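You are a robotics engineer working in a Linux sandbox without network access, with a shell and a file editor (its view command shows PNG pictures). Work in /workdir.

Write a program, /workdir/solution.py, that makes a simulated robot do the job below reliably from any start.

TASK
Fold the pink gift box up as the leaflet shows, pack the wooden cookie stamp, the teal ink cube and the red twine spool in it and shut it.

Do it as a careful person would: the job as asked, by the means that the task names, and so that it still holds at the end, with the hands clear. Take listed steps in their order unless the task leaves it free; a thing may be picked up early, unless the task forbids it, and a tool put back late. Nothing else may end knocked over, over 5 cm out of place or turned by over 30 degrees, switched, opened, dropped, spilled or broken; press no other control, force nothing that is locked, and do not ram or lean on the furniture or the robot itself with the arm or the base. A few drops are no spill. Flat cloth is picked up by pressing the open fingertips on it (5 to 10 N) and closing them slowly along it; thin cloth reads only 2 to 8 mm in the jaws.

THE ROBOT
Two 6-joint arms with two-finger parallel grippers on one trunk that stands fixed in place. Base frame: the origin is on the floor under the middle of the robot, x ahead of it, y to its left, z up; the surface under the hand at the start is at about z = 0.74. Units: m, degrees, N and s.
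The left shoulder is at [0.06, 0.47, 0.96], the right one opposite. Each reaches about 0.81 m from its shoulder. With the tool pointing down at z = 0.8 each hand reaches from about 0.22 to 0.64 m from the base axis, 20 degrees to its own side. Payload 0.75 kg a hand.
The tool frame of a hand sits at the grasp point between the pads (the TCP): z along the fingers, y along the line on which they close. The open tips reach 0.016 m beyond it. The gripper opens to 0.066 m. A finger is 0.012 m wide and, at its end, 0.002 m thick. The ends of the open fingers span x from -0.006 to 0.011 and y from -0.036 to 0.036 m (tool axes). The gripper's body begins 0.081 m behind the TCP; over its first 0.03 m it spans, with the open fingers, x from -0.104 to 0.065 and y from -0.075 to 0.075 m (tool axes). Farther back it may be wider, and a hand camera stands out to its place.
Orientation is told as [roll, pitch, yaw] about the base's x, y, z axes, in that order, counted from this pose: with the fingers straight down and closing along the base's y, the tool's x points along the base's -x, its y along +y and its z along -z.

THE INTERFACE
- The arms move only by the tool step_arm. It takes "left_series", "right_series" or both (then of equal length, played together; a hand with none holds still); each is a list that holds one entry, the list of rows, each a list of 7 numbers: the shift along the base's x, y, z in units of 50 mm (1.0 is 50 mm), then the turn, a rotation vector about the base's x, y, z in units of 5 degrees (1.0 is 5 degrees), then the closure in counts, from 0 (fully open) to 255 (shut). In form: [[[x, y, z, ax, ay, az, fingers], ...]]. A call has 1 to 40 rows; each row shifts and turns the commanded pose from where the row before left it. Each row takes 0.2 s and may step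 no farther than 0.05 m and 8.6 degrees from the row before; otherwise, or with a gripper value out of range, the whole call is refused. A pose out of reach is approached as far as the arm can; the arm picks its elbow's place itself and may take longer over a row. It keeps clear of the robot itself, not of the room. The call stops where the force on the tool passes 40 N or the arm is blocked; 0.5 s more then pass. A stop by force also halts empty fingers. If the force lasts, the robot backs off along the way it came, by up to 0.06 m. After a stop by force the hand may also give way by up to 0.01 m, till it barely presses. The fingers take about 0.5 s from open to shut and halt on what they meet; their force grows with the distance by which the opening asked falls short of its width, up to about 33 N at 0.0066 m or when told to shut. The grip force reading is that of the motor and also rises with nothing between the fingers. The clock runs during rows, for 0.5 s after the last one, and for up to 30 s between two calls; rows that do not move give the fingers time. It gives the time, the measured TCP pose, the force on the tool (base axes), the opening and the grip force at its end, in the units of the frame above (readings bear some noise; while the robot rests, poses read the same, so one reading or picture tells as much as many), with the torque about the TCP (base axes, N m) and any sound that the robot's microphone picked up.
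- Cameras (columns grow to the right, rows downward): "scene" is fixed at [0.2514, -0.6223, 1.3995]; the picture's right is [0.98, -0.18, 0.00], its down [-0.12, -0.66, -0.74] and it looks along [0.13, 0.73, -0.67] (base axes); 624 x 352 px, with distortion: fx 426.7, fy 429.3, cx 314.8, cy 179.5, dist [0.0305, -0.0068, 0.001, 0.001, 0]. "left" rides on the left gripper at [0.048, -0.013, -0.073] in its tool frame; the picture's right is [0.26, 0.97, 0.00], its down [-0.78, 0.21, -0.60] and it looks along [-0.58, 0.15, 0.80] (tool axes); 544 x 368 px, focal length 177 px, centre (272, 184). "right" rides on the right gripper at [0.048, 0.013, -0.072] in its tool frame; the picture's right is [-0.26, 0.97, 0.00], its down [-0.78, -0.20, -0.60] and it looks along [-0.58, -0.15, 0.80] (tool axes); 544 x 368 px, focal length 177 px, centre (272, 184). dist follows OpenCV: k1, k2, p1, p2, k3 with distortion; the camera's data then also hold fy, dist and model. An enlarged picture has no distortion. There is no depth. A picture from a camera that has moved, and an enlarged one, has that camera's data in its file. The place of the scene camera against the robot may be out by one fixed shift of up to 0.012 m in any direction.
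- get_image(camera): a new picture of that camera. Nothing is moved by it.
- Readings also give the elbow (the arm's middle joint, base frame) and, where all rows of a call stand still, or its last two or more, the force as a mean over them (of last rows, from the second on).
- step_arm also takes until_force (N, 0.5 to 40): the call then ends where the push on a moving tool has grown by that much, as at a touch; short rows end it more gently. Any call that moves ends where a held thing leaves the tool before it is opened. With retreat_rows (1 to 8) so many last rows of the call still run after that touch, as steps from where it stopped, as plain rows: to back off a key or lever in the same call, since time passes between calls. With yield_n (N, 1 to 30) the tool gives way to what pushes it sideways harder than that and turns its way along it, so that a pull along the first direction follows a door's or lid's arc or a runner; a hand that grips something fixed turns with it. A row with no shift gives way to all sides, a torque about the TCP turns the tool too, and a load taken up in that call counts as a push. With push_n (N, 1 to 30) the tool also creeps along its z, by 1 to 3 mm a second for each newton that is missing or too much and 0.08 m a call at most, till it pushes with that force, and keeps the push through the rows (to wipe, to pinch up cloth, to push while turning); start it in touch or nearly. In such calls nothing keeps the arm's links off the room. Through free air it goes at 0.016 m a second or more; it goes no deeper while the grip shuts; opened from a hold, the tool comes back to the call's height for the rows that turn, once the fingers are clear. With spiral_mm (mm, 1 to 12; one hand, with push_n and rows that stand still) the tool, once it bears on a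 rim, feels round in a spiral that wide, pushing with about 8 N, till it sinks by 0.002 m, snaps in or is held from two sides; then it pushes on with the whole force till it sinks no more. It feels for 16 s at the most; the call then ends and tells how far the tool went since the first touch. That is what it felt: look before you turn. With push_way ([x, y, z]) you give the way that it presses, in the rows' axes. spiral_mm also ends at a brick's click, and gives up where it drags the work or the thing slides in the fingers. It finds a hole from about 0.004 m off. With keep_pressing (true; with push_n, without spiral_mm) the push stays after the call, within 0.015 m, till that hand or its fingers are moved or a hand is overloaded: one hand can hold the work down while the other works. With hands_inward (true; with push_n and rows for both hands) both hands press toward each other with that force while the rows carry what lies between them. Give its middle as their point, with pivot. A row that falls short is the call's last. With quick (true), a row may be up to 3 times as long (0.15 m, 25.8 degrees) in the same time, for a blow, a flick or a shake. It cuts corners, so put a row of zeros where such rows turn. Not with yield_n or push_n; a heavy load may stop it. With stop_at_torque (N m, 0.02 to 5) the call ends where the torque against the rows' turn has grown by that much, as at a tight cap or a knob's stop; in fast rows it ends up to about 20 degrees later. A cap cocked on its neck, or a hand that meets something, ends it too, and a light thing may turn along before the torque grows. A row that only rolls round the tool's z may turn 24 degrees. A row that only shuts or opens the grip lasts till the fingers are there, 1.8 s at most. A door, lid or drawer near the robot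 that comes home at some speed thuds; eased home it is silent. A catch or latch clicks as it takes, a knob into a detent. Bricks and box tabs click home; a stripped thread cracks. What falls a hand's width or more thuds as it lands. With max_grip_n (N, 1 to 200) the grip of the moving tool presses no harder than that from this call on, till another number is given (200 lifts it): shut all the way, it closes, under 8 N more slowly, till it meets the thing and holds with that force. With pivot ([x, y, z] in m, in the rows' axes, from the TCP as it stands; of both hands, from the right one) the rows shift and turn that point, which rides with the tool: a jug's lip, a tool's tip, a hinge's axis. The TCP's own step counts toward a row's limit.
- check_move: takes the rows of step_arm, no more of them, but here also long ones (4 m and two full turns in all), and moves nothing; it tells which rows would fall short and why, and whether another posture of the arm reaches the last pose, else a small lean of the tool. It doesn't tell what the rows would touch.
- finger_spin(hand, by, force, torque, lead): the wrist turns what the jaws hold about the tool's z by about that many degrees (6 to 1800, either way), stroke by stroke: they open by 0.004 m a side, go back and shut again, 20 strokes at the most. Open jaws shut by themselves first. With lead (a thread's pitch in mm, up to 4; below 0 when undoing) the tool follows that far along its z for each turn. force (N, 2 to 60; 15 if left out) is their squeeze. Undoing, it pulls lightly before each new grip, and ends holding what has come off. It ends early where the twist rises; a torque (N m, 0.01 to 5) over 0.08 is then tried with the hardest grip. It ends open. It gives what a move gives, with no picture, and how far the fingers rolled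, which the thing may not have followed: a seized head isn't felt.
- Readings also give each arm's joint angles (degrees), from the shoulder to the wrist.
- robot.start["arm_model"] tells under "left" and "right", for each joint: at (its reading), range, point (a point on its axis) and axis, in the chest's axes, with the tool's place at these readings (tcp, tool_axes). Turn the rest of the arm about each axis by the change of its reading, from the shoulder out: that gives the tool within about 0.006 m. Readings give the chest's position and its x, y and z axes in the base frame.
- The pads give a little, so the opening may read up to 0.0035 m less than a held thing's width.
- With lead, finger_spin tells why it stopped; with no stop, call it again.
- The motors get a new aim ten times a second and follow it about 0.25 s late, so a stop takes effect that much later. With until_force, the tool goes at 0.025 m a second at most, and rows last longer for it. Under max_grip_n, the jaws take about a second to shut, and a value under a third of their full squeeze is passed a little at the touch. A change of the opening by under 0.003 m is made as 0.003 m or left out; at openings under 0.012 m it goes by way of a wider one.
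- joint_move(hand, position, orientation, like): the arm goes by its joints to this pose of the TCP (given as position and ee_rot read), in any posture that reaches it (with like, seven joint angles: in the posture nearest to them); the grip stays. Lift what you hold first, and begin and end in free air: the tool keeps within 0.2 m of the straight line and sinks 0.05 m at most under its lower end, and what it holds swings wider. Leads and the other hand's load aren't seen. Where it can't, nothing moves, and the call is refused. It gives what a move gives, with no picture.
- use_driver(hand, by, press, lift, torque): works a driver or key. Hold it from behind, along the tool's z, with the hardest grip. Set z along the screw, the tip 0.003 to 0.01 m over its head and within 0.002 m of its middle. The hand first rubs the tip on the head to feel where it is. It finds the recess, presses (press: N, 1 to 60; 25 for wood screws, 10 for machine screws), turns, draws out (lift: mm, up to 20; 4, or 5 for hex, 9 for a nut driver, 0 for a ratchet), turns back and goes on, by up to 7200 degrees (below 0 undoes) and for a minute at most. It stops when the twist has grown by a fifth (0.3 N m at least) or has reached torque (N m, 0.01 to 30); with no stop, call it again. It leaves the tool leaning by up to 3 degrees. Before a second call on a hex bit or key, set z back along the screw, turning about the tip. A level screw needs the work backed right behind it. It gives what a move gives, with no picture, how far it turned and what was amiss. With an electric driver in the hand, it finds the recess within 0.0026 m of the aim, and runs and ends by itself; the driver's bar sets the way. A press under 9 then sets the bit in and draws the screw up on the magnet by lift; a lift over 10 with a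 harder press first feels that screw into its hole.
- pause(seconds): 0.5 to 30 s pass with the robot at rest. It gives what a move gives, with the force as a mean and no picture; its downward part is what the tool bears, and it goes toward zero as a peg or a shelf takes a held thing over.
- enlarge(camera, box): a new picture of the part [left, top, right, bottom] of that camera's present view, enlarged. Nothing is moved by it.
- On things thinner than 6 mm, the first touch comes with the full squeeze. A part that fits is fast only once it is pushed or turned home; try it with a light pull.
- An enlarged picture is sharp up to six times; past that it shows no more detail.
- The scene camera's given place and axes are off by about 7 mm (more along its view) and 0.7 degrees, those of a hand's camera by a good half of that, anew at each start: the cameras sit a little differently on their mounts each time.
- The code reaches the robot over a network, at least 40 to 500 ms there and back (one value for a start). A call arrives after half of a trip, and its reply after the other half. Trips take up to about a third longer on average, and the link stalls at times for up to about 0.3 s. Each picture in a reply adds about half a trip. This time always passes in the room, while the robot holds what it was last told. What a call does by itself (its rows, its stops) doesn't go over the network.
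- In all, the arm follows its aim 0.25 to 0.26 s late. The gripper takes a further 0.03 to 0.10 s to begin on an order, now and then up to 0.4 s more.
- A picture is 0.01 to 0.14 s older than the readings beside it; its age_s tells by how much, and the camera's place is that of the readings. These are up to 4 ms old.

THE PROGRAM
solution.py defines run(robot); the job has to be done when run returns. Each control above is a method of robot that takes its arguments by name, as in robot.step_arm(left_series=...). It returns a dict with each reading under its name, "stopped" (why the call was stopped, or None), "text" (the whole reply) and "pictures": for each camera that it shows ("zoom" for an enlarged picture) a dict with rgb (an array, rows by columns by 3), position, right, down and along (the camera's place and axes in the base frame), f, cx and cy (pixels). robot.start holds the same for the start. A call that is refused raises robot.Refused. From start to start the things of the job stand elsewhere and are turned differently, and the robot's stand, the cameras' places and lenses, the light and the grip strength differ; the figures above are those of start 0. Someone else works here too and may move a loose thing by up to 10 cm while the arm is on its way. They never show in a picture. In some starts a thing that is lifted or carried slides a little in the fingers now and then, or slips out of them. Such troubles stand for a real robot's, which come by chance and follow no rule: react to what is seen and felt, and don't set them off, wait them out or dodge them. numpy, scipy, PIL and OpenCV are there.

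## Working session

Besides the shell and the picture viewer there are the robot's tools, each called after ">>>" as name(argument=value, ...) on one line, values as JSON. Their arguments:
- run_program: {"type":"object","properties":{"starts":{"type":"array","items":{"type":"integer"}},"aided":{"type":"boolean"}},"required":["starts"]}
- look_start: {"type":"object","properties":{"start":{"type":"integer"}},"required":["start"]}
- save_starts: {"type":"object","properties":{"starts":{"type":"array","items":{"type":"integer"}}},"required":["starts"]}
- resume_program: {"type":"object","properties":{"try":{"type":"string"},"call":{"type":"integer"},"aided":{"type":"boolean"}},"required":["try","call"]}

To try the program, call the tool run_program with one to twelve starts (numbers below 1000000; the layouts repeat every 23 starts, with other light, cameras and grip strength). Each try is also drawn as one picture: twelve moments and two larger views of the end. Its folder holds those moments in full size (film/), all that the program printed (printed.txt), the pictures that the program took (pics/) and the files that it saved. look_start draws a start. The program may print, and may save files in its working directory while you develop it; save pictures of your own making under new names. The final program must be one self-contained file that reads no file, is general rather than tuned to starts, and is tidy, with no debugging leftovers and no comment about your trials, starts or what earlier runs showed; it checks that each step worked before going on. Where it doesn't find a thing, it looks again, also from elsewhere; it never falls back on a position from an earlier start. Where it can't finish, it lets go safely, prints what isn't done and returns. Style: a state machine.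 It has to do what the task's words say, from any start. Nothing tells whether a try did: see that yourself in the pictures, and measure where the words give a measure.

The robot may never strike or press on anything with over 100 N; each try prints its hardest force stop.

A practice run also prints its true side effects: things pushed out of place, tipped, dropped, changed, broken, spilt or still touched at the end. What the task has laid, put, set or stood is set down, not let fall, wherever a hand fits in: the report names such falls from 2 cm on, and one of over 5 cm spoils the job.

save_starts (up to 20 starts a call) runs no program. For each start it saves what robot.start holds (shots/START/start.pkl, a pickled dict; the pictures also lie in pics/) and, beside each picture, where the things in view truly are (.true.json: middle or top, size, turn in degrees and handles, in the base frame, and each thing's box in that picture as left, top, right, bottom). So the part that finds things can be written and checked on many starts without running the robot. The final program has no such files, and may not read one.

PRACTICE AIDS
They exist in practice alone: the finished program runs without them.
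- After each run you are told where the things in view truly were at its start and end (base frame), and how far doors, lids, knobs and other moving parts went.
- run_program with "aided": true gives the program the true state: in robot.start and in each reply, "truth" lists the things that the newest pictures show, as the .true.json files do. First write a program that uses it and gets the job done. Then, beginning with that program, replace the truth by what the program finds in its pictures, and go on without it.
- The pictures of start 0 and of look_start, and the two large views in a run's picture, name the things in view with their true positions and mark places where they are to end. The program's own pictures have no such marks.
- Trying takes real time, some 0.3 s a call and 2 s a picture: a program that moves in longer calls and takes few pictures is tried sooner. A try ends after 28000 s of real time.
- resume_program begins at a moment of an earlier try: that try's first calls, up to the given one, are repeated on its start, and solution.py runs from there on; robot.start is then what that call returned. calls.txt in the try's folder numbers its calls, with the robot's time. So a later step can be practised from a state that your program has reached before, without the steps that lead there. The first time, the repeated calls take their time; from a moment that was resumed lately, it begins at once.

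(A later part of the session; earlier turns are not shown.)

>>> run_program(starts=[69,70,71,72,73,74,75,76,77,78])

```text
start 69: the program ran to its end; ended at 1542 s after 707 calls; force stops 0; side effects: none; picture: runs/090_start69/film.png
truly, at the start (base frame, m): pink gift box middle [0.318, 0.237, 0.741], turned -115.0 degrees; wooden cookie stamp middle [0.461, -0.267, 0.753], turned 33.0 degrees; pink gift box inside top [0.322, 0.235, 0.743], turned -115.0 degrees; teal ink cube middle [0.42, -0.205, 0.753], turned 33.0 degrees; red twine spool middle [0.378, -0.142, 0.753], turned 33.0 degrees; pink gift box back wall middle [0.4, 0.198, 0.741], turned to -0.0 degrees (shut 90.0, open 0.0); pink gift box right back ear middle [0.349, 0.093, 0.741], turned to 0.0 degrees (shut 90.0, open 0.0); pink gift box lid middle [0.481, 0.16, 0.741], turned to -0.0 degrees (shut 90.0, open 0.0); pink gift box right outer wall middle [0.265, 0.124, 0.741], turned to -0.0 degrees (shut 90.0, open 0.0); pink gift box left back ear middle [0.448, 0.304, 0.741], turned to 0.0 degrees (shut 90.0, open 0.0); pink gift box right lid wing middle [0.436, 0.064, 0.741], turned to 0.0 degrees (shut 90.0, open 0.0); pink gift box front wall middle [0.237, 0.275, 0.741], turned to 0.0 degrees (shut 90.0, open 0.0); pink gift box left outer wall middle [0.372, 0.35, 0.741], turned to -0.0 degrees (shut 90.0, open 0.0); pink gift box right wall top middle [0.25, 0.092, 0.741], turned to 0.0 degrees (shut 90.0, open 0.0); pink gift box left lid wing middle [0.526, 0.255, 0.741], turned to 0.0 degrees (shut 90.0, open 0.0); pink gift box left wall top middle [0.386, 0.381, 0.741], turned to 0.0 degrees (shut 90.0, open 0.0)
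truly, at the end (base frame, m): pink gift box right wall top middle [0.387, 0.312, 0.805], turned to 80.8 degrees (shut 90.0, open 0.0); pink gift box right lid wing middle [0.384, 0.299, 0.779], turned to 103.3 degrees (shut 90.0, open 0.0); pink gift box right outer wall middle [0.388, 0.315, 0.773], turned to 89.6 degrees (shut 90.0, open 0.0); pink gift box right inner wall middle [0.386, 0.308, 0.775], turned to 98.5 degrees (shut 90.0, open 0.0); pink gift box lid middle [0.372, 0.223, 0.802], turned to 91.5 degrees (shut 90.0, open 0.0); pink gift box back wall middle [0.315, 0.232, 0.773], turned to 90.8 degrees (shut 90.0, open 0.0); narrow kit tray middle [0.419, -0.205, 0.745], turned 33.0 degrees; pink gift box front wall middle [0.431, 0.213, 0.773], turned to 89.3 degrees (shut 90.0, open 0.0); pink gift box left wall top middle [0.358, 0.134, 0.805], turned to 80.2 degrees (shut 90.0, open 0.0); pink gift box left inner wall middle [0.358, 0.138, 0.775], turned to 99.1 degrees (shut 90.0, open 0.0)
truly, parts that move: pink gift box back wall turns from 90 (shut) to 0 (open) degrees: -0 at the start, -0.1 to 91.2 on the way, 90.8 at the end; pink gift box right back ear turns from 90 (shut) to 0 (open) degrees: 0 at the start, -1.1 to 154.1 on the way, 89.5 at the end; pink gift box lid turns from 90 (shut) to 0 (open) degrees: -0 at the start, -1.9 to 91.5 on the way, 91.5 at the end; pink gift box right outer wall turns from 90 (shut) to 0 (open) degrees: -0 at the start, -0 to 90.4 on the way, 89.6 at the end; pink gift box left back ear turns from 90 (shut) to 0 (open) degrees: 0 at the start, -0.9 to 159.1 on the way, 89.5 at the end; pink gift box right lid wing turns from 90 (shut) to 0 (open) degrees: 0 at the start, -2.6 to 172 on the way, 103.3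 at the end; pink gift box front wall turns from 90 (shut) to 0 (open) degrees: 0 at the start, 0 to 152.1 on the way, 89.3 at the end; pink gift box left outer wall turns from 90 (shut) to 0 (open) degrees: -0 at the start, -3.8 to 90.5 on the way, 89.6 at the end
The box is packed and shut.

start 70: the program ran to its end; ended at 1588 s after 698 calls; force stops 0; side effects: none; picture: runs/090_start70/film.png
truly, at the start (base frame, m): pink gift box middle [0.297, 0.128, 0.741], turned -98.0 degrees; wooden cookie stamp middle [0.381, -0.301, 0.753], turned 43.0 degrees; pink gift box inside top [0.301, 0.127, 0.743], turned -98.0 degrees; teal ink cube middle [0.329, -0.246, 0.753], turned 43.0 degrees; red twine spool middle [0.278, -0.192, 0.753], turned 43.0 degrees; pink gift box right back ear middle [0.37, 0.0, 0.741], turned to 0.0 degrees (shut 90.0, open 0.0); pink gift box back wall middle [0.387, 0.115, 0.741], turned to -0.0 degrees (shut 90.0, open 0.0); pink gift box right outer wall middle [0.28, 0.004, 0.741], turned to -0.0 degrees (shut 90.0, open 0.0); pink gift box right wall top middle [0.275, -0.031, 0.741], turned to 0.0 degrees (shut 90.0, open 0.0); pink gift box right lid wing middle [0.461, -0.002, 0.741], turned to 0.0 degrees (shut 90.0, open 0.0); pink gift box lid middle [0.475, 0.103, 0.741], turned to -0.0 degrees (shut 90.0, open 0.0); narrow kit tray middle [0.329, -0.246, 0.745], turned 43.0 degrees; pink gift box right inner wall middle [0.27, -0.065, 0.741], turned to 0.0 degrees (shut 90.0, open 0.0); pink gift box front wall middle [0.208, 0.14, 0.741], turned to 0.0 degrees (shut 90.0, open 0.0); pink gift box left back ear middle [0.402, 0.23, 0.741], turned to 0.0 degrees (shut 90.0, open 0.0);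 pink gift box left outer wall middle [0.315, 0.251, 0.741], turned to -0.0 degrees (shut 90.0, open 0.0)
truly, at the end (base frame, m): pink gift box right wall top middle [0.379, 0.309, 0.805], turned to 84.6 degrees (shut 90.0, open 0.0); pink gift box right outer wall middle [0.379, 0.312, 0.773], turned to 89.6 degrees (shut 90.0, open 0.0); pink gift box right lid wing middle [0.376, 0.296, 0.779], turned to 103.3 degrees (shut 90.0, open 0.0); pink gift box right inner wall middle [0.378, 0.305, 0.774], turned to 94.7 degrees (shut 90.0, open 0.0); narrow kit tray middle [0.329, -0.247, 0.745], turned 43.0 degrees; pink gift box lid middle [0.366, 0.22, 0.802], turned to 91.5 degrees (shut 90.0, open 0.0); pink gift box back wall middle [0.308, 0.228, 0.773], turned to 90.8 degrees (shut 90.0, open 0.0); pink gift box tuck flap middle [0.422, 0.212, 0.772], turned to 88.1 degrees (shut 90.0, open 0.0); pink gift box front wall middle [0.425, 0.211, 0.773], turned to 89.3 degrees (shut 90.0, open 0.0); pink gift box left wall top middle [0.353, 0.131, 0.805], turned to 82.5 degrees (shut 90.0, open 0.0); pink gift box left inner wall middle [0.354, 0.134, 0.774], turned to 96.8 degrees (shut 90.0, open 0.0); pink gift box left outer wall middle [0.353, 0.127, 0.773], turned to 89.6 degrees (shut 90.0, open 0.0)
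truly, parts that move: pink gift box right back ear turns from 90 (shut) to 0 (open) degrees: 0 at the start, -0.6 to 150.3 on the way, 89.5 at the end; pink gift box back wall turns from 90 (shut) to 0 (open) degrees: -0 at the start, -0.1 to 91.2 on the way, 90.8 at the end; pink gift box right outer wall turns from 90 (shut) to 0 (open) degrees: -0 at the start, -0 to 90.5 on the way, 89.6 at the end; pink gift box right wall top turns from 90 (shut) to 0 (open) degrees: 0 at the start, -0.3 to 99.5 on the way, 84.6 at the end; pink gift box right lid wing turns from 90 (shut) to 0 (open) degrees: 0 at the start, 0 to 172 on the way, 103.3 at the end; pink gift box lid turns from 90 (shut) to 0 (open) degrees: -0 at the start, -0.3 to 91.5 on the way, 91.5 at the end; pink gift box right inner wall turns from 90 (shut) to 0 (open) degrees: 0 at the start, 0 to 112.3 on the way, 94.7 at the end; pink gift box front wall turns from 90 (shut) to 0 (open) degrees: 0 at the start, 0 to 153.1 on the way, 89.3 at the end
The box is packed and shut.

start 71: the program ran to its end; ended at 1430 s after 721 calls; force stops 0; side effects: none; picture: runs/090_start71/film.png
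truly, at the start (base frame, m): pink gift box middle [0.321, 0.235, 0.741], turned -66.0 degrees; wooden cookie stamp middle [0.287, -0.069, 0.753], turned -177.0 degrees; pink gift box inside top [0.325, 0.236, 0.743], turned -66.0 degrees; teal ink cube middle [0.29, -0.143, 0.753], turned -177.0 degrees; red twine spool middle [0.293, -0.218, 0.753], turned -177.0 degrees; pink gift box back wall middle [0.404, 0.271, 0.741], turned to -0.0 degrees (shut 90.0, open 0.0); pink gift box lid middle [0.486, 0.307, 0.741], turned to -0.0 degrees (shut 90.0, open 0.0); pink gift box right back ear middle [0.45, 0.164, 0.741], turned to 0.0 degrees (shut 90.0, open 0.0); pink gift box right lid wing middle [0.529, 0.211, 0.741], turned to 0.0 degrees (shut 90.0, open 0.0); pink gift box right outer wall middle [0.372, 0.12, 0.741], turned to -0.0 degrees (shut 90.0, open 0.0); pink gift box left back ear middle [0.356, 0.377, 0.741], turned to 0.0 degrees (shut 90.0, open 0.0); pink gift box left lid wing middle [0.444, 0.404, 0.741], turned to 0.0 degrees (shut 90.0, open 0.0); pink gift box right wall top middle [0.386, 0.088, 0.741], turned to 0.0 degrees (shut 90.0, open 0.0); pink gift box tuck flap middle [0.564, 0.342, 0.741], turned to -0.0 degrees (shut 90.0, open 0.0); narrow kit tray middle [0.29, -0.143, 0.745], turned -177.0 degrees; pink gift box left outer wall middle [0.271, 0.349, 0.741], turned to -0.0 degrees (shut 90.0, open 0.0)
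truly, at the end (base frame, m): pink gift box right wall top middle [0.368, 0.317, 0.805], turned to 80.6 degrees (shut 90.0, open 0.0); pink gift box right lid wing middle [0.365, 0.303, 0.779], turned to 103.3 degrees (shut 90.0, open 0.0); pink gift box right outer wall middle [0.368, 0.32, 0.773], turned to 89.6 degrees (shut 90.0, open 0.0); pink gift box right inner wall middle [0.367, 0.313, 0.775], turned to 98.7 degrees (shut 90.0, open 0.0); pink gift box lid middle [0.354, 0.227, 0.802], turned to 91.4 degrees (shut 90.0, open 0.0); pink gift box back wall middle [0.297, 0.236, 0.773], turned to 90.9 degrees (shut 90.0, open 0.0); narrow kit tray middle [0.29, -0.144, 0.745], turned -178.0 degrees; pink gift box front wall middle [0.413, 0.219, 0.773], turned to 89.4 degrees (shut 90.0, open 0.0); pink gift box left wall top middle [0.342, 0.138, 0.805], turned to 78.9 degrees (shut 90.0, open 0.0); pink gift box left inner wall middle [0.342, 0.142, 0.775], turned to 100.3 degrees (shut 90.0, open 0.0); pink gift box left outer wall middle [0.341, 0.135, 0.773], turned to 89.7 degrees (shut 90.0, open 0.0)
truly, parts that move: pink gift box back wall turns from 90 (shut) to 0 (open) degrees: -0 at the start, -0 to 91.2 on the way, 90.9 at the end; pink gift box lid turns from 90 (shut) to 0 (open) degrees: -0 at the start, -0.8 to 91.5 on the way, 91.4 at the end; pink gift box right back ear turns from 90 (shut) to 0 (open) degrees: 0 at the start, -1.1 to 153.8 on the way, 89.5 at the end; pink gift box right lid wing turns from 90 (shut) to 0 (open) degrees: 0 at the start, 0 to 172 on the way, 103.3 at the end; pink gift box right outer wall turns from 90 (shut) to 0 (open) degrees: -0 at the start, -0.3 to 90.4 on the way, 89.6 at the end; pink gift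 box left back ear turns from 90 (shut) to 0 (open) degrees: 0 at the start, -1.2 to 152.6 on the way, 89.5 at the end; pink gift box left lid wing turns from 90 (shut) to 0 (open) degrees: 0 at the start, -21.9 to 172 on the way, 103.3 at the end; pink gift box right wall top turns from 90 (shut) to 0 (open) degrees: 0 at the start, -0.3 to 99.3 on the way, 80.6 at the end
The box is packed and shut.

start 72: the program ran to its end; ended at 1603 s after 696 calls; force stops 0; side effects: none; picture: runs/090_start72/film.png
truly, at the start (base frame, m): pink gift box middle [0.38, 0.262, 0.741], turned -89.0 degrees; wooden cookie stamp middle [0.455, -0.079, 0.753], turned 164.0 degrees; pink gift box inside top [0.384, 0.262, 0.743], turned -89.0 degrees; teal ink cube middle [0.434, -0.15, 0.753], turned 164.0 degrees; red twine spool middle [0.413, -0.222, 0.753], turned 164.0 degrees; pink gift box right outer wall middle [0.382, 0.137, 0.741], turned to -0.0 degrees (shut 90.0, open 0.0); pink gift box front wall middle [0.29, 0.261, 0.741], turned to 0.0 degrees (shut 90.0, open 0.0); pink gift box right front ear middle [0.293, 0.145, 0.741], turned to -0.0 degrees (shut 90.0, open 0.0); pink gift box right wall top middle [0.382, 0.102, 0.741], turned to 0.0 degrees (shut 90.0, open 0.0); pink gift box back wall middle [0.47, 0.264, 0.741], turned to -0.0 degrees (shut 90.0, open 0.0); pink gift box right back ear middle [0.471, 0.148, 0.741], turned to 0.0 degrees (shut 90.0, open 0.0); pink gift box right inner wall middle [0.383, 0.068, 0.741], turned to 0.0 degrees (shut 90.0, open 0.0); narrow kit tray middle [0.434, -0.15, 0.745], turned 164.0 degrees; pink gift box left outer wall middle [0.378, 0.387, 0.741], turned to -0.0 degrees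 (shut 90.0, open 0.0); pink gift box left front ear middle [0.289, 0.377, 0.741], turned to -0.0 degrees (shut 90.0, open 0.0); pink gift box left back ear middle [0.467, 0.38, 0.741], turned to 0.0 degrees (shut 90.0, open 0.0)
truly, at the end (base frame, m): pink gift box right wall top middle [0.38, 0.305, 0.805], turned to 80.1 degrees (shut 90.0, open 0.0); pink gift box right outer wall middle [0.381, 0.308, 0.773], turned to 89.7 degrees (shut 90.0, open 0.0); pink gift box right lid wing middle [0.378, 0.292, 0.779], turned to 103.2 degrees (shut 90.0, open 0.0); pink gift box right inner wall middle [0.38, 0.302, 0.775], turned to 99.6 degrees (shut 90.0, open 0.0); pink gift box lid middle [0.369, 0.216, 0.802], turned to 91.5 degrees (shut 90.0, open 0.0); pink gift box back wall middle [0.312, 0.222, 0.773], turned to 90.9 degrees (shut 90.0, open 0.0); pink gift box front wall middle [0.429, 0.209, 0.773], turned to 89.4 degrees (shut 90.0, open 0.0); narrow kit tray middle [0.432, -0.151, 0.745], turned 164.0 degrees; pink gift box left wall top middle [0.359, 0.126, 0.805], turned to 83.3 degrees (shut 90.0, open 0.0); pink gift box left inner wall middle [0.36, 0.13, 0.774], turned to 96.0 degrees (shut 90.0, open 0.0); pink gift box left outer wall middle [0.359, 0.123, 0.773], turned to 89.6 degrees (shut 90.0, open 0.0)
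truly, parts that move: pink gift box right outer wall turns from 90 (shut) to 0 (open) degrees: -0 at the start, -0.6 to 90.5 on the way, 89.7 at the end; pink gift box front wall turns from 90 (shut) to 0 (open) degrees: 0 at the start, 0 to 152.8 on the way, 89.4 at the end; pink gift box right front ear turns from 90 (shut) to 0 (open) degrees: -0 at the start, -45.9 to 143.3 on the way, 89.5 at the end; pink gift box right wall top turns from 90 (shut) to 0 (open) degrees: 0 at the start, -0.2 to 99.6 on the way, 80.1 at the end; pink gift box back wall turns from 90 (shut) to 0 (open) degrees: -0 at the start, -0.1 to 91.2 on the way, 90.9 at the end; pink gift box right back ear turns from 90 (shut) to 0 (open) degrees: 0 at the start, -3.1 to 155.1 on the way, 89.5 at the end; pink gift box right inner wall turns from 90 (shut) to 0 (open) degrees: 0 at the start, 0 to 118.3 on the way, 99.6 at the end; pink gift box left outer wall turns from 90 (shut) to 0 (open) degrees: -0 at the start, -0.6 to 90.4 on the way, 89.6 at the end
The box is packed and shut.

start 73: the program ran to its end; ended at 2008 s after 863 calls; force stops 2, the hardest at 40 N; side effects: none; picture: runs/090_start73/film.png
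truly, at the start (base frame, m): pink gift box middle [0.305, 0.045, 0.741], turned -90.0 degrees; wooden cookie stamp middle [0.425, -0.234, 0.753], turned 170.0 degrees; pink gift box inside top [0.309, 0.045, 0.743], turned -90.0 degrees; teal ink cube middle [0.413, -0.308, 0.753], turned 170.0 degrees; red twine spool middle [0.4, -0.382, 0.753], turned 170.0 degrees; narrow kit tray middle [0.413, -0.308, 0.745], turned 170.0 degrees; pink gift box front wall middle [0.214, 0.045, 0.741], turned to 0.0 degrees (shut 90.0, open 0.0); pink gift box back wall middle [0.395, 0.045, 0.741], turned to -0.0 degrees (shut 90.0, open 0.0); pink gift box right outer wall middle [0.305, -0.08, 0.741], turned to -0.0 degrees (shut 90.0, open 0.0); pink gift box right front ear middle [0.215, -0.071, 0.741], turned to -0.0 degrees (shut 90.0, open 0.0); pink gift box left outer wall middle [0.305, 0.17, 0.741], turned to -0.0 degrees (shut 90.0, open 0.0); pink gift box right back ear middle [0.394, -0.072, 0.741], turned to 0.0 degrees (shut 90.0, open 0.0); pink gift box left front ear middle [0.216, 0.161, 0.741], turned to -0.0 degrees (shut 90.0, open 0.0); pink gift box right wall top middle [0.304, -0.115, 0.741], turned to 0.0 degrees (shut 90.0, open 0.0); pink gift box left back ear middle [0.394, 0.161, 0.741], turned to 0.0 degrees (shut 90.0, open 0.0); pink gift box left wall top middle [0.305, 0.205, 0.741], turned to 0.0 degrees (shut 90.0, open 0.0)
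truly, at the end (base frame, m): pink gift box right wall top middle [0.396, 0.305, 0.805], turned to 82.1 degrees (shut 90.0, open 0.0); pink gift box right lid wing middle [0.393, 0.292, 0.779], turned to 103.3 degrees (shut 90.0, open 0.0); pink gift box right outer wall middle [0.397, 0.309, 0.773], turned to 89.6 degrees (shut 90.0, open 0.0); pink gift box right inner wall middle [0.396, 0.302, 0.774], turned to 97.2 degrees (shut 90.0, open 0.0); pink gift box lid middle [0.381, 0.217, 0.802], turned to 91.5 degrees (shut 90.0, open 0.0); narrow kit tray middle [0.413, -0.309, 0.745], turned 170.0 degrees; pink gift box back wall middle [0.323, 0.226, 0.773], turned to 90.8 degrees (shut 90.0, open 0.0); pink gift box front wall middle [0.44, 0.207, 0.773], turned to 89.3 degrees (shut 90.0, open 0.0); pink gift box left wall top middle [0.366, 0.128, 0.805], turned to 81.8 degrees (shut 90.0, open 0.0); pink gift box left inner wall middle [0.367, 0.131, 0.774], turned to 97.4 degrees (shut 90.0, open 0.0); pink gift box left outer wall middle [0.366, 0.124, 0.773], turned to 89.6 degrees (shut 90.0, open 0.0)
truly, parts that move: pink gift box front wall turns from 90 (shut) to 0 (open) degrees: 0 at the start, -0.2 to 155.3 on the way, 89.3 at the end; pink gift box back wall turns from 90 (shut) to 0 (open) degrees: -0 at the start, -0.1 to 91.2 on the way, 90.8 at the end; pink gift box right outer wall turns from 90 (shut) to 0 (open) degrees: -0 at the start, -1.6 to 90.4 on the way, 89.6 at the end; pink gift box right front ear turns from 90 (shut) to 0 (open) degrees: -0 at the start, -54.8 to 146.1 on the way, 89.5 at the end; pink gift box left outer wall turns from 90 (shut) to 0 (open) degrees: -0 at the start, -2.3 to 90.6 on the way, 89.6 at the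 end; pink gift box right back ear turns from 90 (shut) to 0 (open) degrees: 0 at the start, 0 to 158.4 on the way, 89.5 at the end; pink gift box left front ear turns from 90 (shut) to 0 (open) degrees: -0 at the start, -54.8 to 135.9 on the way, 89.5 at the end; pink gift box right wall top turns from 90 (shut) to 0 (open) degrees: 0 at the start, -0.4 to 99.5 on the way, 82.1 at the end
crease_front: a hand was stopped on its way
fold_back_ear: a hand was stopped on its way
fold_back_ear: a hand was stopped on its way
fold_back_ear: a hand was stopped on its way
fold_back_ear: a hand was stopped on its way
recovering: a hand was stopped on its way
The box is packed and shut.

start 74: the program ran to its end; ended at 1577 s after 738 calls; force stops 0; side effects: none; picture: runs/090_start74/film.png
truly, at the start (base frame, m): pink gift box middle [0.431, 0.269, 0.741], turned -88.0 degrees; wooden cookie stamp middle [0.358, -0.082, 0.753], turned -109.0 degrees; pink gift box inside top [0.435, 0.27, 0.743], turned -88.0 degrees; teal ink cube middle [0.429, -0.106, 0.753], turned -109.0 degrees; red twine spool middle [0.5, -0.13, 0.753], turned -109.0 degrees; pink gift box front wall middle [0.341, 0.266, 0.741], turned to 0.0 degrees (shut 90.0, open 0.0); narrow kit tray middle [0.429, -0.106, 0.745], turned -109.0 degrees; pink gift box right front ear middle [0.346, 0.15, 0.741], turned to -0.0 degrees (shut 90.0, open 0.0); pink gift box left front ear middle [0.338, 0.382, 0.741], turned to -0.0 degrees (shut 90.0, open 0.0); pink gift box right outer wall middle [0.436, 0.145, 0.741], turned to -0.0 degrees (shut 90.0, open 0.0); pink gift box left outer wall middle [0.426, 0.394, 0.741], turned to -0.0 degrees (shut 90.0, open 0.0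); pink gift box back wall middle [0.522, 0.273, 0.741], turned to -0.0 degrees (shut 90.0, open 0.0); pink gift box right wall top middle [0.437, 0.11, 0.741], turned to 0.0 degrees (shut 90.0, open 0.0); pink gift box right inner wall middle [0.438, 0.075, 0.741], turned to 0.0 degrees (shut 90.0, open 0.0); pink gift box left wall top middle [0.425, 0.429, 0.741], turned to 0.0 degrees (shut 90.0, open 0.0); pink gift box right back ear middle [0.525, 0.157, 0.741], turned to 0.0 degrees (shut 90.0, open 0.0)
truly, at the end (base frame, m): pink gift box right wall top middle [0.371, 0.303, 0.805], turned to 80.6 degrees (shut 90.0, open 0.0); pink gift box right outer wall middle [0.371, 0.307, 0.773], turned to 89.6 degrees (shut 90.0, open 0.0); pink gift box right lid wing middle [0.368, 0.29, 0.779], turned to 103.2 degrees (shut 90.0, open 0.0); pink gift box right inner wall middle [0.37, 0.299, 0.775], turned to 98.7 degrees (shut 90.0, open 0.0); pink gift box lid middle [0.357, 0.214, 0.802], turned to 91.5 degrees (shut 90.0, open 0.0); pink gift box back wall middle [0.299, 0.223, 0.773], turned to 90.8 degrees (shut 90.0, open 0.0); pink gift box front wall middle [0.416, 0.205, 0.773], turned to 89.5 degrees (shut 90.0, open 0.0); pink gift box left wall top middle [0.344, 0.125, 0.805], turned to 81.2 degrees (shut 90.0, open 0.0); narrow kit tray middle [0.431, -0.106, 0.745], turned -109.0 degrees; pink gift box left inner wall middle [0.345, 0.129, 0.775], turned to 98.0 degrees (shut 90.0, open 0.0); pink gift box left outer wall middle [0.344, 0.122, 0.773], turned to 89.6 degrees (shut 90.0, open 0.0)
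truly, parts that move: pink gift box front wall turns from 90 (shut) to 0 (open) degrees: 0 at the start, 0 to 154.8 on the way, 89.5 at the end; pink gift box right front ear turns from 90 (shut) to 0 (open) degrees: -0 at the start, -53 to 149 on the way, 89.5 at the end; pink gift box left front ear turns from 90 (shut) to 0 (open) degrees: -0 at the start, -53 to 138.3 on the way, 89.5 at the end; pink gift box right outer wall turns from 90 (shut) to 0 (open) degrees: -0 at the start, -0 to 90.4 on the way, 89.6 at the end; pink gift box left outer wall turns from 90 (shut) to 0 (open) degrees: -0 at the start, -3.1 to 90.5 on the way, 89.6 at the end; pink gift box back wall turns from 90 (shut) to 0 (open) degrees: -0 at the start, -0 to 91.2 on the way, 90.8 at the end; pink gift box right wall top turns from 90 (shut) to 0 (open) degrees: 0 at the start, -0.3 to 99.5 on the way, 80.6 at the end; pink gift box right inner wall turns from 90 (shut) to 0 (open) degrees: 0 at the start, 0 to 110.7 on the way, 98.7 at the end
The box is packed and shut.

start 75: the program ran to its end; ended at 713 s after 268 calls; force stops 0; side effects: none; picture: runs/090_start75/film.png
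truly, at the start (base frame, m): pink gift box middle [0.39, 0.233, 0.741], turned -65.0 degrees; wooden cookie stamp middle [0.623, -0.14, 0.753], turned 97.0 degrees; pink gift box inside top [0.394, 0.234, 0.743], turned -65.0 degrees; teal ink cube middle [0.548, -0.15, 0.753], turned 97.0 degrees; red twine spool middle [0.474, -0.159, 0.753], turned 97.0 degrees; pink gift box front wall middle [0.308, 0.195, 0.741], turned to 0.0 degrees (shut 90.0, open 0.0); pink gift box right front ear middle [0.358, 0.09, 0.741], turned to -0.0 degrees (shut 90.0, open 0.0); pink gift box right outer wall middle [0.442, 0.119, 0.741], turned to -0.0 degrees (shut 90.0, open 0.0); pink gift box right wall top middle [0.457, 0.087, 0.741], turned to 0.0 degrees (shut 90.0, open 0.0); pink gift box left front ear middle [0.261, 0.301, 0.741], turned to -0.0 degrees (shut 90.0, open 0.0); pink gift box right inner wall middle [0.471, 0.056, 0.741], turned to 0.0 degrees (shut 90.0, open 0.0); pink gift box back wall middle [0.473, 0.27, 0.741], turned to -0.0 degrees (shut 90.0, open 0.0); pink gift box right back ear middle [0.52, 0.164, 0.741], turned to 0.0 degrees (shut 90.0, open 0.0); pink gift box left outer wall middle [0.339, 0.346, 0.741], turned to -0.0 degrees (shut 90.0, open 0.0); pink gift box left wall top middle [0.324, 0.378, 0.741], turned to 0.0 degrees (shut 90.0, open 0.0); pink gift box left back ear middle [0.423, 0.375, 0.741], turned to 0.0 degrees (shut 90.0, open 0.0)
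truly, at the end (base frame, m): pink gift box middle [0.39, 0.233, 0.741], turned -65.0 degrees; wooden cookie stamp middle [0.623, -0.14, 0.753], turned 97.0 degrees; pink gift box inside top [0.394, 0.234, 0.743], turned -65.0 degrees; teal ink cube middle [0.548, -0.15, 0.753], turned 97.0 degrees; red twine spool middle [0.474, -0.159, 0.753], turned 97.0 degrees; pink gift box left inner wall middle [0.31, 0.409, 0.741], turned to 0.0 degrees (shut 90.0, open 0.0); pink gift box left wall top middle [0.324, 0.378, 0.741], turned to 0.0 degrees (shut 90.0, open 0.0); pink gift box left outer wall middle [0.339, 0.346, 0.741], turned to -0.0 degrees (shut 90.0, open 0.0); pink gift box left front ear middle [0.261, 0.301, 0.741], turned to -0.0 degrees (shut 90.0, open 0.0); pink gift box left back ear middle [0.423, 0.375, 0.741], turned to 0.0 degrees (shut 90.0, open 0.0); pink gift box front wall middle [0.308, 0.195, 0.741], turned to 0.0 degrees (shut 90.0, open 0.0); pink gift box left lid wing middle [0.511, 0.403, 0.741], turned to 0.0 degrees (shut 90.0, open 0.0); pink gift box back wall middle [0.473, 0.27, 0.741], turned to -0.0 degrees (shut 90.0, open 0.0); pink gift box lid middle [0.554, 0.307, 0.741], turned to -0.0 degrees (shut 90.0, open 0.0); narrow kit tray middle [0.548, -0.15, 0.745], turned 97.0 degrees; pink gift box right outer wall middle [0.442, 0.119, 0.741], turned to -0.0 degrees (shut 90.0, open 0.0)
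truly, parts that move: pink gift box front wall turns from 90 (shut) to 0 (open) degrees: 0 at the start, 0 to 0 on the way, 0 at the end; pink gift box right front ear turns from 90 (shut) to 0 (open) degrees: -0 at the start, -0 to -0 on the way, -0 at the end; pink gift box right outer wall turns from 90 (shut) to 0 (open) degrees: -0 at the start, -0 to -0 on the way, -0 at the end; pink gift box right wall top turns from 90 (shut) to 0 (open) degrees: 0 at the start, 0 to 0 on the way, 0 at the end; pink gift box left front ear turns from 90 (shut) to 0 (open) degrees: -0 at the start, -0 to -0 on the way, -0 at the end; pink gift box right inner wall turns from 90 (shut) to 0 (open) degrees: 0 at the start, 0 to 0 on the way, 0 at the end; pink gift box back wall turns from 90 (shut) to 0 (open) degrees: -0 at the start, -0 to -0 on the way, -0 at the end; pink gift box right back ear turns from 90 (shut) to 0 (open) degrees: 0 at the start, 0 to 0 on the way, 0 at the end
find_items: the wooden cookie stamp is not to be seen
find_items: the wooden cookie stamp is not to be seen
find_items: the wooden cookie stamp is not to be seen
find_items: the wooden cookie stamp is not to be seen
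find_items: the wooden cookie stamp is not to be seen
Not done: the step find_items and those after it.

start 76: the program ran to its end; ended at 1368 s after 694 calls; force stops 0; side effects: none; picture: runs/090_start76/film.png
truly, at the start (base frame, m): pink gift box middle [0.352, 0.222, 0.741], turned -102.0 degrees; wooden cookie stamp middle [0.494, -0.067, 0.753], turned 164.0 degrees; pink gift box inside top [0.356, 0.221, 0.743], turned -102.0 degrees; teal ink cube middle [0.473, -0.139, 0.753], turned 164.0 degrees; red twine spool middle [0.452, -0.211, 0.753], turned 164.0 degrees; pink gift box back wall middle [0.441, 0.204, 0.741], turned to -0.0 degrees (shut 90.0, open 0.0); pink gift box front wall middle [0.264, 0.24, 0.741], turned to 0.0 degrees (shut 90.0, open 0.0); pink gift box right outer wall middle [0.327, 0.1, 0.741], turned to -0.0 degrees (shut 90.0, open 0.0); pink gift box right back ear middle [0.417, 0.09, 0.741], turned to 0.0 degrees (shut 90.0, open 0.0); pink gift box left outer wall middle [0.377, 0.345, 0.741], turned to -0.0 degrees (shut 90.0, open 0.0); pink gift box right wall top middle [0.321, 0.065, 0.741], turned to 0.0 degrees (shut 90.0, open 0.0); pink gift box right front ear middle [0.242, 0.126, 0.741], turned to -0.0 degrees (shut 90.0, open 0.0); pink gift box left back ear middle [0.463, 0.318, 0.741], turned to 0.0 degrees (shut 90.0, open 0.0); pink gift box lid middle [0.528, 0.186, 0.741], turned to -0.0 degrees (shut 90.0, open 0.0); pink gift box left front ear middle [0.288, 0.354, 0.741], turned to -0.0 degrees (shut 90.0, open 0.0); pink gift box left wall top middle [0.384, 0.379, 0.741], turned to 0.0 degrees (shut 90.0, open 0.0)
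truly, at the end (base frame, m): pink gift box middle [0.367, 0.225, 0.741], turned 84.0 degrees; pink gift box right wall top middle [0.377, 0.314, 0.805], turned to 81.2 degrees (shut 90.0, open 0.0); pink gift box right lid wing middle [0.374, 0.301, 0.779], turned to 103.3 degrees (shut 90.0, open 0.0); pink gift box right outer wall middle [0.377, 0.318, 0.773], turned to 89.6 degrees (shut 90.0, open 0.0); pink gift box right inner wall middle [0.376, 0.311, 0.775], turned to 98.1 degrees (shut 90.0, open 0.0); pink gift box lid middle [0.367, 0.225, 0.802], turned to 91.5 degrees (shut 90.0, open 0.0); pink gift box back wall middle [0.309, 0.231, 0.773], turned to 90.9 degrees (shut 90.0, open 0.0); pink gift box front wall middle [0.426, 0.218, 0.773], turned to 89.4 degrees (shut 90.0, open 0.0); pink gift box left wall top middle [0.357, 0.135, 0.805], turned to 81.5 degrees (shut 90.0, open 0.0); pink gift box left inner wall middle [0.358, 0.139, 0.775], turned to 97.8 degrees (shut 90.0, open 0.0); narrow kit tray middle [0.472, -0.14, 0.745], turned 164.0 degrees; pink gift box left outer wall middle [0.357, 0.132, 0.773], turned to 89.6 degrees (shut 90.0, open 0.0)
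truly, parts that move: pink gift box back wall turns from 90 (shut) to 0 (open) degrees: -0 at the start, -0 to 91.2 on the way, 90.9 at the end; pink gift box front wall turns from 90 (shut) to 0 (open) degrees: 0 at the start, 0 to 151.9 on the way, 89.4 at the end; pink gift box right outer wall turns from 90 (shut) to 0 (open) degrees: -0 at the start, -0 to 90.5 on the way, 89.6 at the end; pink gift box right back ear turns from 90 (shut) to 0 (open) degrees: 0 at the start, -0.9 to 154 on the way, 89.5 at the end; pink gift box left outer wall turns from 90 (shut) to 0 (open) degrees: -0 at the start, -0 to 90.4 on the way, 89.6 at the end; pink gift box right wall top turns from 90 (shut) to 0 (open) degrees: 0 at the start, -0.3 to 99.7 on the way, 81.2 at the end; pink gift box right front ear turns from 90 (shut) to 0 (open) degrees: -0 at the start, -42.5 to 149.2 on the way, 89.5 at the end; pink gift box left back ear turns from 90 (shut) to 0 (open) degrees: 0 at the start, -0.9 to 157.3 on the way, 89.5 at the end
The box is packed and shut.

start 77: the program ran to its end; ended at 1470 s after 722 calls; force stops 0; side effects: none; picture: runs/090_start77/film.png
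truly, at the start (base frame, m): pink gift box middle [0.331, -0.007, 0.741], turned -65.0 degrees; wooden cookie stamp middle [0.293, -0.263, 0.753], turned -124.0 degrees; pink gift box inside top [0.334, -0.005, 0.743], turned -65.0 degrees; teal ink cube middle [0.356, -0.305, 0.753], turned -124.0 degrees; red twine spool middle [0.418, -0.346, 0.753], turned -124.0 degrees; narrow kit tray middle [0.356, -0.305, 0.745], turned -124.0 degrees; pink gift box back wall middle [0.413, 0.032, 0.741], turned to -0.0 degrees (shut 90.0, open 0.0); pink gift box right inner wall middle [0.412, -0.183, 0.741], turned to 0.0 degrees (shut 90.0, open 0.0); pink gift box right front ear middle [0.299, -0.149, 0.741], turned to -0.0 degrees (shut 90.0, open 0.0); pink gift box right wall top middle [0.398, -0.151, 0.741], turned to 0.0 degrees (shut 90.0, open 0.0); pink gift box left outer wall middle [0.278, 0.107, 0.741], turned to -0.0 degrees (shut 90.0, open 0.0); pink gift box left back ear middle [0.362, 0.136, 0.741], turned to 0.0 degrees (shut 90.0, open 0.0); pink gift box front wall middle [0.249, -0.045, 0.741], turned to 0.0 degrees (shut 90.0, open 0.0); pink gift box right outer wall middle [0.383, -0.12, 0.741], turned to -0.0 degrees (shut 90.0, open 0.0); pink gift box left wall top middle [0.263, 0.138, 0.741], turned to 0.0 degrees (shut 90.0, open 0.0); pink gift box right back ear middle [0.46, -0.074, 0.741], turned to 0.0 degrees (shut 90.0, open 0.0)
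truly, at the end (base frame, m): pink gift box right wall top middle [0.373, 0.311, 0.805], turned to 85.1 degrees (shut 90.0, open 0.0); pink gift box right lid wing middle [0.37, 0.298, 0.779], turned to 103.3 degrees (shut 90.0, open 0.0); pink gift box right outer wall middle [0.373, 0.314, 0.773], turned to 89.6 degrees (shut 90.0, open 0.0); pink gift box right inner wall middle [0.372, 0.307, 0.774], turned to 94.2 degrees (shut 90.0, open 0.0); narrow kit tray middle [0.354, -0.305, 0.745], turned -124.0 degrees; pink gift box lid middle [0.358, 0.222, 0.802], turned to 91.4 degrees (shut 90.0, open 0.0); pink gift box back wall middle [0.301, 0.231, 0.773], turned to 90.9 degrees (shut 90.0, open 0.0); pink gift box front wall middle [0.417, 0.213, 0.773], turned to 89.5 degrees (shut 90.0, open 0.0); pink gift box left wall top middle [0.345, 0.133, 0.804], turned to 91.8 degrees (shut 90.0, open 0.0); pink gift box left lid wing middle [0.346, 0.146, 0.779], turned to 103.3 degrees (shut 90.0, open 0.0); pink gift box left inner wall middle [0.345, 0.137, 0.773], turned to 87.5 degrees (shut 90.0, open 0.0); pink gift box left outer wall middle [0.344, 0.13, 0.773], turned to 89.6 degrees (shut 90.0, open 0.0)
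truly, parts that move: pink gift box back wall turns from 90 (shut) to 0 (open) degrees: -0 at the start, -0 to 91.2 on the way, 90.9 at the end; pink gift box right inner wall turns from 90 (shut) to 0 (open) degrees: 0 at the start, 0 to 113 on the way, 94.2 at the end; pink gift box right front ear turns from 90 (shut) to 0 (open) degrees: -0 at the start, -55.8 to 147 on the way, 89.5 at the end; pink gift box right wall top turns from 90 (shut) to 0 (open) degrees: 0 at the start, -0.3 to 99.6 on the way, 85.1 at the end; pink gift box left outer wall turns from 90 (shut) to 0 (open) degrees: -0 at the start, -0.3 to 90.6 on the way, 89.6 at the end; pink gift box left back ear turns from 90 (shut) to 0 (open) degrees: 0 at the start, -0.5 to 159.8 on the way, 89.5 at the end; pink gift box front wall turns from 90 (shut) to 0 (open) degrees: 0 at the start, 0 to 155.6 on the way, 89.5 at the end; pink gift box right outer wall turns from 90 (shut) to 0 (open) degrees: -0 at the start, -0 to 90.5 on the way, 89.6 at the end
The box is packed and shut.

start 78: the program ran to its end; ended at 1597 s after 717 calls; force stops 0; side effects: none; picture: runs/090_start78/film.png
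truly, at the start (base frame, m): pink gift box middle [0.387, 0.175, 0.741], turned -71.0 degrees; wooden cookie stamp middle [0.571, -0.324, 0.753], turned 14.0 degrees; pink gift box inside top [0.391, 0.176, 0.743], turned -71.0 degrees; teal ink cube middle [0.553, -0.251, 0.753], turned 14.0 degrees; red twine spool middle [0.534, -0.178, 0.753], turned 14.0 degrees; pink gift box front wall middle [0.302, 0.146, 0.741], turned to 0.0 degrees (shut 90.0, open 0.0); pink gift box right front ear middle [0.341, 0.036, 0.741], turned to -0.0 degrees (shut 90.0, open 0.0); pink gift box right outer wall middle [0.428, 0.057, 0.741], turned to -0.0 degrees (shut 90.0, open 0.0); pink gift box left front ear middle [0.265, 0.256, 0.741], turned to -0.0 degrees (shut 90.0, open 0.0); pink gift box right wall top middle [0.439, 0.024, 0.741], turned to 0.0 degrees (shut 90.0, open 0.0); pink gift box left outer wall middle [0.347, 0.293, 0.741], turned to -0.0 degrees (shut 90.0, open 0.0); pink gift box back wall middle [0.473, 0.205, 0.741], turned to -0.0 degrees (shut 90.0, open 0.0); pink gift box right back ear middle [0.509, 0.094, 0.741], turned to 0.0 degrees (shut 90.0, open 0.0); pink gift box right inner wall middle [0.45, -0.008, 0.741], turned to 0.0 degrees (shut 90.0, open 0.0); pink gift box left wall top middle [0.335, 0.326, 0.741], turned to 0.0 degrees (shut 90.0, open 0.0); pink gift box left back ear middle [0.434, 0.314, 0.741], turned to 0.0 degrees (shut 90.0, open 0.0)
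truly, at the end (base frame, m): pink gift box right wall top middle [0.366, 0.305, 0.805], turned to 81.4 degrees (shut 90.0, open 0.0); pink gift box right lid wing middle [0.363, 0.292, 0.779], turned to 103.2 degrees (shut 90.0, open 0.0); pink gift box right outer wall middle [0.366, 0.308, 0.773], turned to 89.6 degrees (shut 90.0, open 0.0); pink gift box right inner wall middle [0.365, 0.301, 0.775], turned to 97.9 degrees (shut 90.0, open 0.0); pink gift box lid middle [0.351, 0.216, 0.802], turned to 91.5 degrees (shut 90.0, open 0.0); pink gift box back wall middle [0.294, 0.225, 0.773], turned to 90.8 degrees (shut 90.0, open 0.0); pink gift box front wall middle [0.41, 0.206, 0.773], turned to 89.4 degrees (shut 90.0, open 0.0); pink gift box left wall top middle [0.337, 0.127, 0.805], turned to 80.7 degrees (shut 90.0, open 0.0); pink gift box left inner wall middle [0.338, 0.131, 0.775], turned to 98.6 degrees (shut 90.0, open 0.0); pink gift box left outer wall middle [0.337, 0.124, 0.773], turned to 89.6 degrees (shut 90.0, open 0.0); narrow kit tray middle [0.552, -0.252, 0.745], turned 14.0 degrees
truly, parts that move: pink gift box front wall turns from 90 (shut) to 0 (open) degrees: 0 at the start, 0 to 156.1 on the way, 89.4 at the end; pink gift box right front ear turns from 90 (shut) to 0 (open) degrees: -0 at the start, -57.2 to 144.1 on the way, 89.5 at the end; pink gift box right outer wall turns from 90 (shut) to 0 (open) degrees: -0 at the start, -0.1 to 90.4 on the way, 89.6 at the end; pink gift box left front ear turns from 90 (shut) to 0 (open) degrees: -0 at the start, -57.2 to 136.7 on the way, 89.5 at the end; pink gift box right wall top turns from 90 (shut) to 0 (open) degrees: 0 at the start, -0.2 to 99.7 on the way, 81.4 at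 the end; pink gift box left outer wall turns from 90 (shut) to 0 (open) degrees: -0 at the start, -4.7 to 90.5 on the way, 89.6 at the end; pink gift box back wall turns from 90 (shut) to 0 (open) degrees: -0 at the start, -0.1 to 91.2 on the way, 90.8 at the end; pink gift box right back ear turns from 90 (shut) to 0 (open) degrees: 0 at the start, -2.6 to 151.1 on the way, 89.5 at the end
The box is packed and shut.
```

```bash
cd /workdir
cp solution.py keep/solution_090.py; ls runs/090_start75 runs/090_start73; ls runs/090_start75/pics | head -80; cat src/d_witems.py
```

```text
runs/090_start73:
calls.txt
film
film.png
pics
printed.txt
solution.py

runs/090_start75:
calls.txt
film
film.png
pics
printed.txt
solution.py
000_left.json
000_left.png
000_right.json
000_right.png
000_scene.json
000_scene.png
002_scene.json
002_scene.png
004_left.json
004_left.png
006_right.json
006_right.png
016_right.json
016_right.png
020_right.json
020_right.png
024_right.json
024_right.png
027_right.json
027_right.png
031_right.json
031_right.png
035_right.json
035_right.png
038_right.json
038_right.png
044_left.json
044_left.png
048_left.json
048_left.png
052_left.json
052_left.png
056_left.json
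056_left.png
061_left.json
061_left.png
065_left.json
065_left.png
069_left.json
069_left.png
073_right.json
073_right.png
079_right.json
079_right.png
084_left.json
084_left.png
089_left.json
089_left.png
094_right.json
094_right.png
099_left.json
099_left.png
104_right.json
104_right.png
109_left.json
109_left.png
120_left.json
120_left.png
124_right.json
124_right.png
129_right.json
129_right.png
134_left.json
134_left.png
139_left.json
139_left.png
144_right.json
144_right.png
149_left.json
149_left.png
153_right.json
153_right.png
158_left.json
158_left.png
169_left.json
169_left.png
172_right.json
172_right.png
177_right.json
177_right.png


class Item(NamedTuple):
    """A thing to pack: its width and that of its top's colour (mm), that hue, and its spot and the hand's lean in the box."""
    name: str
    width: int
    size: int
    hue: tuple
    spot: tuple
    lean: float


ITEMS = (Item("teal ink cube", 34, 34, (0.19, 0.40), (27, 29), 22),
         Item("red twine spool", 38, 28, (0.67, 0.175), (27, -28), 22),
         Item("wooden cookie stamp", 40, 40, (0.385, 0.345), (-20, 0), 4))
ITEM_HEIGHT = 0.019


def bulk(item, place):
    """For an item with its top at a place, the width at which it is gripped and its height; it may stand on its edge."""
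    return (ITEM_HEIGHT, item.width * MM) if place[2, 3] > TABLE + 0.029 else (item.width * MM, ITEM_HEIGHT)


def top_view(view, place, span):
    """The view's colours in the level plane of a frame, one pixel a millimetre, and where they are known."""
    steps = np.arange(-span, span + 1) * MM
    points = apply(place, np.stack([*np.meshgrid(steps, steps), 0 * np.add.outer(steps, steps)], -1))
    pixels = view.project(points).astype(np.float32)
    known = cv2.remap(1 - view.blind, pixels, None, cv2.INTER_NEAREST) * (dots(points - view.pose[:3, 3], view.pose[:3, 2]) > 0.02)
    return cv2.remap(view.colour, pixels, None, cv2.INTER_LINEAR) + 0.02, known.astype(np.float32)


def shifted(image, right, down):
    return np.roll(image, (-int(round(down)), -int(round(right))), (0, 1))


def stencil(size, skirt):
    """Weights for a coloured top: its sides, whose foot is seen shifted by the skirt, count neither way; a border counts against."""
    half, reach = size // 2, size // 2 + 5 + int(np.abs(skirt).max())
    weights = np.zeros((2 * reach + 1,) * 2, np.float32)
    for grown, weight, steps in ((half + 4, -1.5, 12), (half, 0, 12), (half, 1, 1)):
        for middle in np.round(np.linspace((0, 0), skirt, steps)).astype(int) + reach:
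            cv2.rectangle(weights, (middle - grown).tolist(), (middle + grown).tolist(), weight, -1)
    return weights


def likeness(item, colour, known, skirt):
    """For each pixel of a top view, how well the item's top fits there with its sides along the rows and columns."""
    shares, half = colour[..., :2] / colour.sum(-1, keepdims=True), item.size // 2
    if "wooden" not in item.name:
        away = np.linalg.norm(shares - item.hue, axis=-1) / np.linalg.norm(np.subtract(item.hue, 1 / 3))
        tint = np.clip(2 - 2.5 * away, 0, 1) * np.clip(colour.max(-1) / (0.66 * max(item.hue)), 0, 1) ** 2
        return cv2.filter2D(tint.astype(np.float32), -1, stencil(item.size, skirt)) / (0.8 * item.size ** 2)
    wood = cv2.blur((np.linalg.norm(shares - item.hue, axis=-1) < 0.042) * known, (item.size - 6,) * 2)
    shade = np.log(colour) * known[..., None]
    trusted = cv2.erode(known, np.ones((7, 7)))
    sides = 1.0
    for right, down in ((1, 0), (0, 1)):
        step = (shifted(shade, 2 * right, 2 * down) - shifted(shade, -2 * right, -2 * down)) * trusted[..., None]
        step = cv2.blur(step, (1 + (item.size - 6) * down, 1 + (item.size - 6) * right))
        step = 1.3 - 0.195 / (np.linalg.norm(step, axis=-1) + 0.15)
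        sides = sides * shifted(step, half * right, half * down) * shifted(step, -half * right, -half * down)
    light, sectors = shade.mean(-1), []
    for angle in np.radians(np.arange(0, 360, 22.5)):
        inside, ring, outside = (shifted(light, r * np.cos(angle), r * np.sin(angle)) for r in (12.5, 15.5, 18.5))
        sectors.append(np.clip((np.minimum(inside, outside) - ring) / 0.04, -0.5, 1))
    return wood ** 2 * (0.6 * np.sqrt(sides) + 0.6 * np.maximum(np.mean(sectors, 0), 0))


def spot_item(view, item, centre, span):
    """How well, and at which place, an item is best seen within a span (mm) about a point at the height of its top."""
    def best(centre, span, yaws):
        options = []
        for yaw in yaws:
            place = frame(centre, turn(Z, yaw))
            eye = apply(inverse(place), view.pose[:3, 3])
            skirt = np.clip(eye[:2] * ITEM_HEIGHT / (eye[2] + ITEM_HEIGHT) / MM, -30, 30) * (item.size == item.width)
            border = item.size // 2 + 6 + int(np.abs(skirt).max())
            fit = likeness(item, *top_view(view, place, span + border), skirt)[border:-border, border:-border]
            row, column = np.unravel_index(cv2.GaussianBlur(fit, (0, 0), 1).argmax(), fit.shape)
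            options.append((fit[row, column], place @ frame([(column - span) * MM, (row - span) * MM, 0])))
        return max(options, key=lambda option: option[0])

    place = best(centre, span, range(0, 90, 15))[1]
    return best(place[:3, 3], min(span, 12), range(0, 90, 3))


def foreign(view, item, carton, middle, span):
    """A top view with 0.5 for colours that an item may have, -0.5 for others, and 0 where it would be hidden."""
    colour, known = top_view(view, frame(middle), span)
    red, green, blue = (colour / colour.sum(-1, keepdims=True)).transpose(2, 0, 1)
    pink = (red + 0.8 * blue - 1.8 * green > 0.05) & (red < 0.57)
    pale = (green - red < 0.06) & (colour.max(-1) > 0.45) & ((red - blue < 0.07) | ("teal" in item.name))
    steps = np.arange(-span, span + 1, 2) * MM
    points = middle + np.array(list(product(steps, steps, [0])))[:, [1, 0, 2]]
    hidden = (first_hits(carton, view.pose[:3, 3], points) < -0.004).reshape(len(steps), -1)
    hidden = cv2.resize(hidden.astype(np.float32), known.shape)
    return known * np.where(pink | pale, (hidden - 1) / 2, 0.5).astype(np.float32)


def outline(view, item, middle, yaw, edgewise):
    """Weights for a top view: the silhouette of an item counts for it, a border against."""
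    square = item.width == item.size
    radius = (item.width - 3) * MM / np.sqrt(2 if square else 4)
    corners = np.array([turn(Z, angle) @ [radius, 0, s * (ITEM_HEIGHT / 2 - MM)]
                        for angle in range(45, 405, 90 if square else 20) for s in (1, -1)])
    lift = TABLE + 0.001 + (item.width * MM if edgewise else ITEM_HEIGHT) / 2 - middle[2]
    corners, eye = corners @ (turn(Z, yaw) @ turn(X, 90 * edgewise)).T + lift * Z, view.pose[:3, 3] - middle
    flat = (eye + (corners - eye) * eye[2] / (eye[2] - corners[:, 2:]))[:, :2] / MM + 60
    inside = cv2.fillConvexPoly(np.zeros((121, 121), np.float32), cv2.convexHull(np.round(flat).astype(np.int32)), 1)
    border = cv2.dilate(inside, np.ones((11, 11))) - inside
    return inside / inside.sum() - border / max(border.sum(), 1)


def spot_block(views, item, carton, centre, span, taken):
    """How well, and at which place, the last of some views shows an item that may have fallen on any face.
    The others help to tell which face; places that are taken do not count."""
    def best(middle, shapes):
        signs, options = [foreign(view, item, carton, middle, 76) for view in views], []
        for yaw, edgewise in shapes:
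            fits = np.array([cv2.filter2D(sign, -1, outline(view, item, middle, yaw, edgewise))[60:-60, 60:-60]
                             for view, sign in zip(views, signs)])
            joint = np.maximum(fits, 0.3).sum(0)
            row, column = np.unravel_index(joint.argmax(), joint.shape)
            options.append((joint.max(), fits[-1, row, column], middle + [(column - 16) * MM, (row - 16) * MM, 0], yaw, edgewise))
        return max(options, key=lambda option: option[0])[1:]

    centre = np.array([*centre[:2], TABLE + 0.012])
    sign = foreign(views[-1], item, carton, centre, span + 36)
    blobs = (cv2.blur(sign, (21, 21)) - cv2.blur(sign, (71, 71)))[36:-36, 36:-36]
    steps = np.arange(-span, span + 1) * MM
    points, found = centre + np.stack([*np.meshgrid(steps, steps), 0 * blobs], -1), []
    for _ in range(4):
        for point in (*taken, *(option[1] for option in found)):
            blobs[np.linalg.norm((points - point)[..., :2], axis=-1) < 0.028] = -1
        middle = points[np.unravel_index(blobs.argmax(), blobs.shape)]
        found.append(best(middle, [*product(range(0, 90, 15), [False]), *product(range(0, 180, 15), [True])]))
    free = [option for option in found if all(np.linalg.norm((option[1] - point)[:2]) > 0.02 for point in taken)]
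    _, middle, yaw, edgewise = max(free or found, key=lambda option: option[0])
    score, middle, yaw, edgewise = best(middle, product(range(yaw - 12, yaw + 13, 3), [edgewise]))
    top = TABLE + 0.002 + (item.width * MM if edgewise else ITEM_HEIGHT)
    return score * bool(free), frame([*middle[:2], top], turn(Z, yaw))


def table_edge(views):
    """How far ahead of the robot the table top begins, or comes out from under the stand."""
    middle, span, bare, seen = 0.25, 300, 0, 200
    for view in views:
        colour, known = top_view(view, lying(middle, 0.15, 0), span)
        red, green, blue = (colour / colour.sum(-1, keepdims=True)).transpose(2, 0, 1)
        known = known * (red + 0.8 * blue - 1.8 * green < 0.04)
        bare = bare + (known * (np.abs(red - blue) < 0.04) * (colour.min(-1) > 0.6)).sum(0)
        seen = seen + known.sum(0)
    share, steps = bare / seen, np.arange(-90, 70)
    rises = [share[k:k + 16].mean() - share[k - 16:k].mean() for k in span + steps]
    return middle + steps[np.argmax(rises)] * MM


def bare_table(view, spot):
    """Whether the view shows nothing but the table top around a spot."""
    colour, known = top_view(view, lying(*spot, 0), 42)
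    tint = np.abs(colour[..., 0] - colour[..., 2]) / colour.sum(-1)
    return ((tint < 0.085) * known).mean() > 0.97
```

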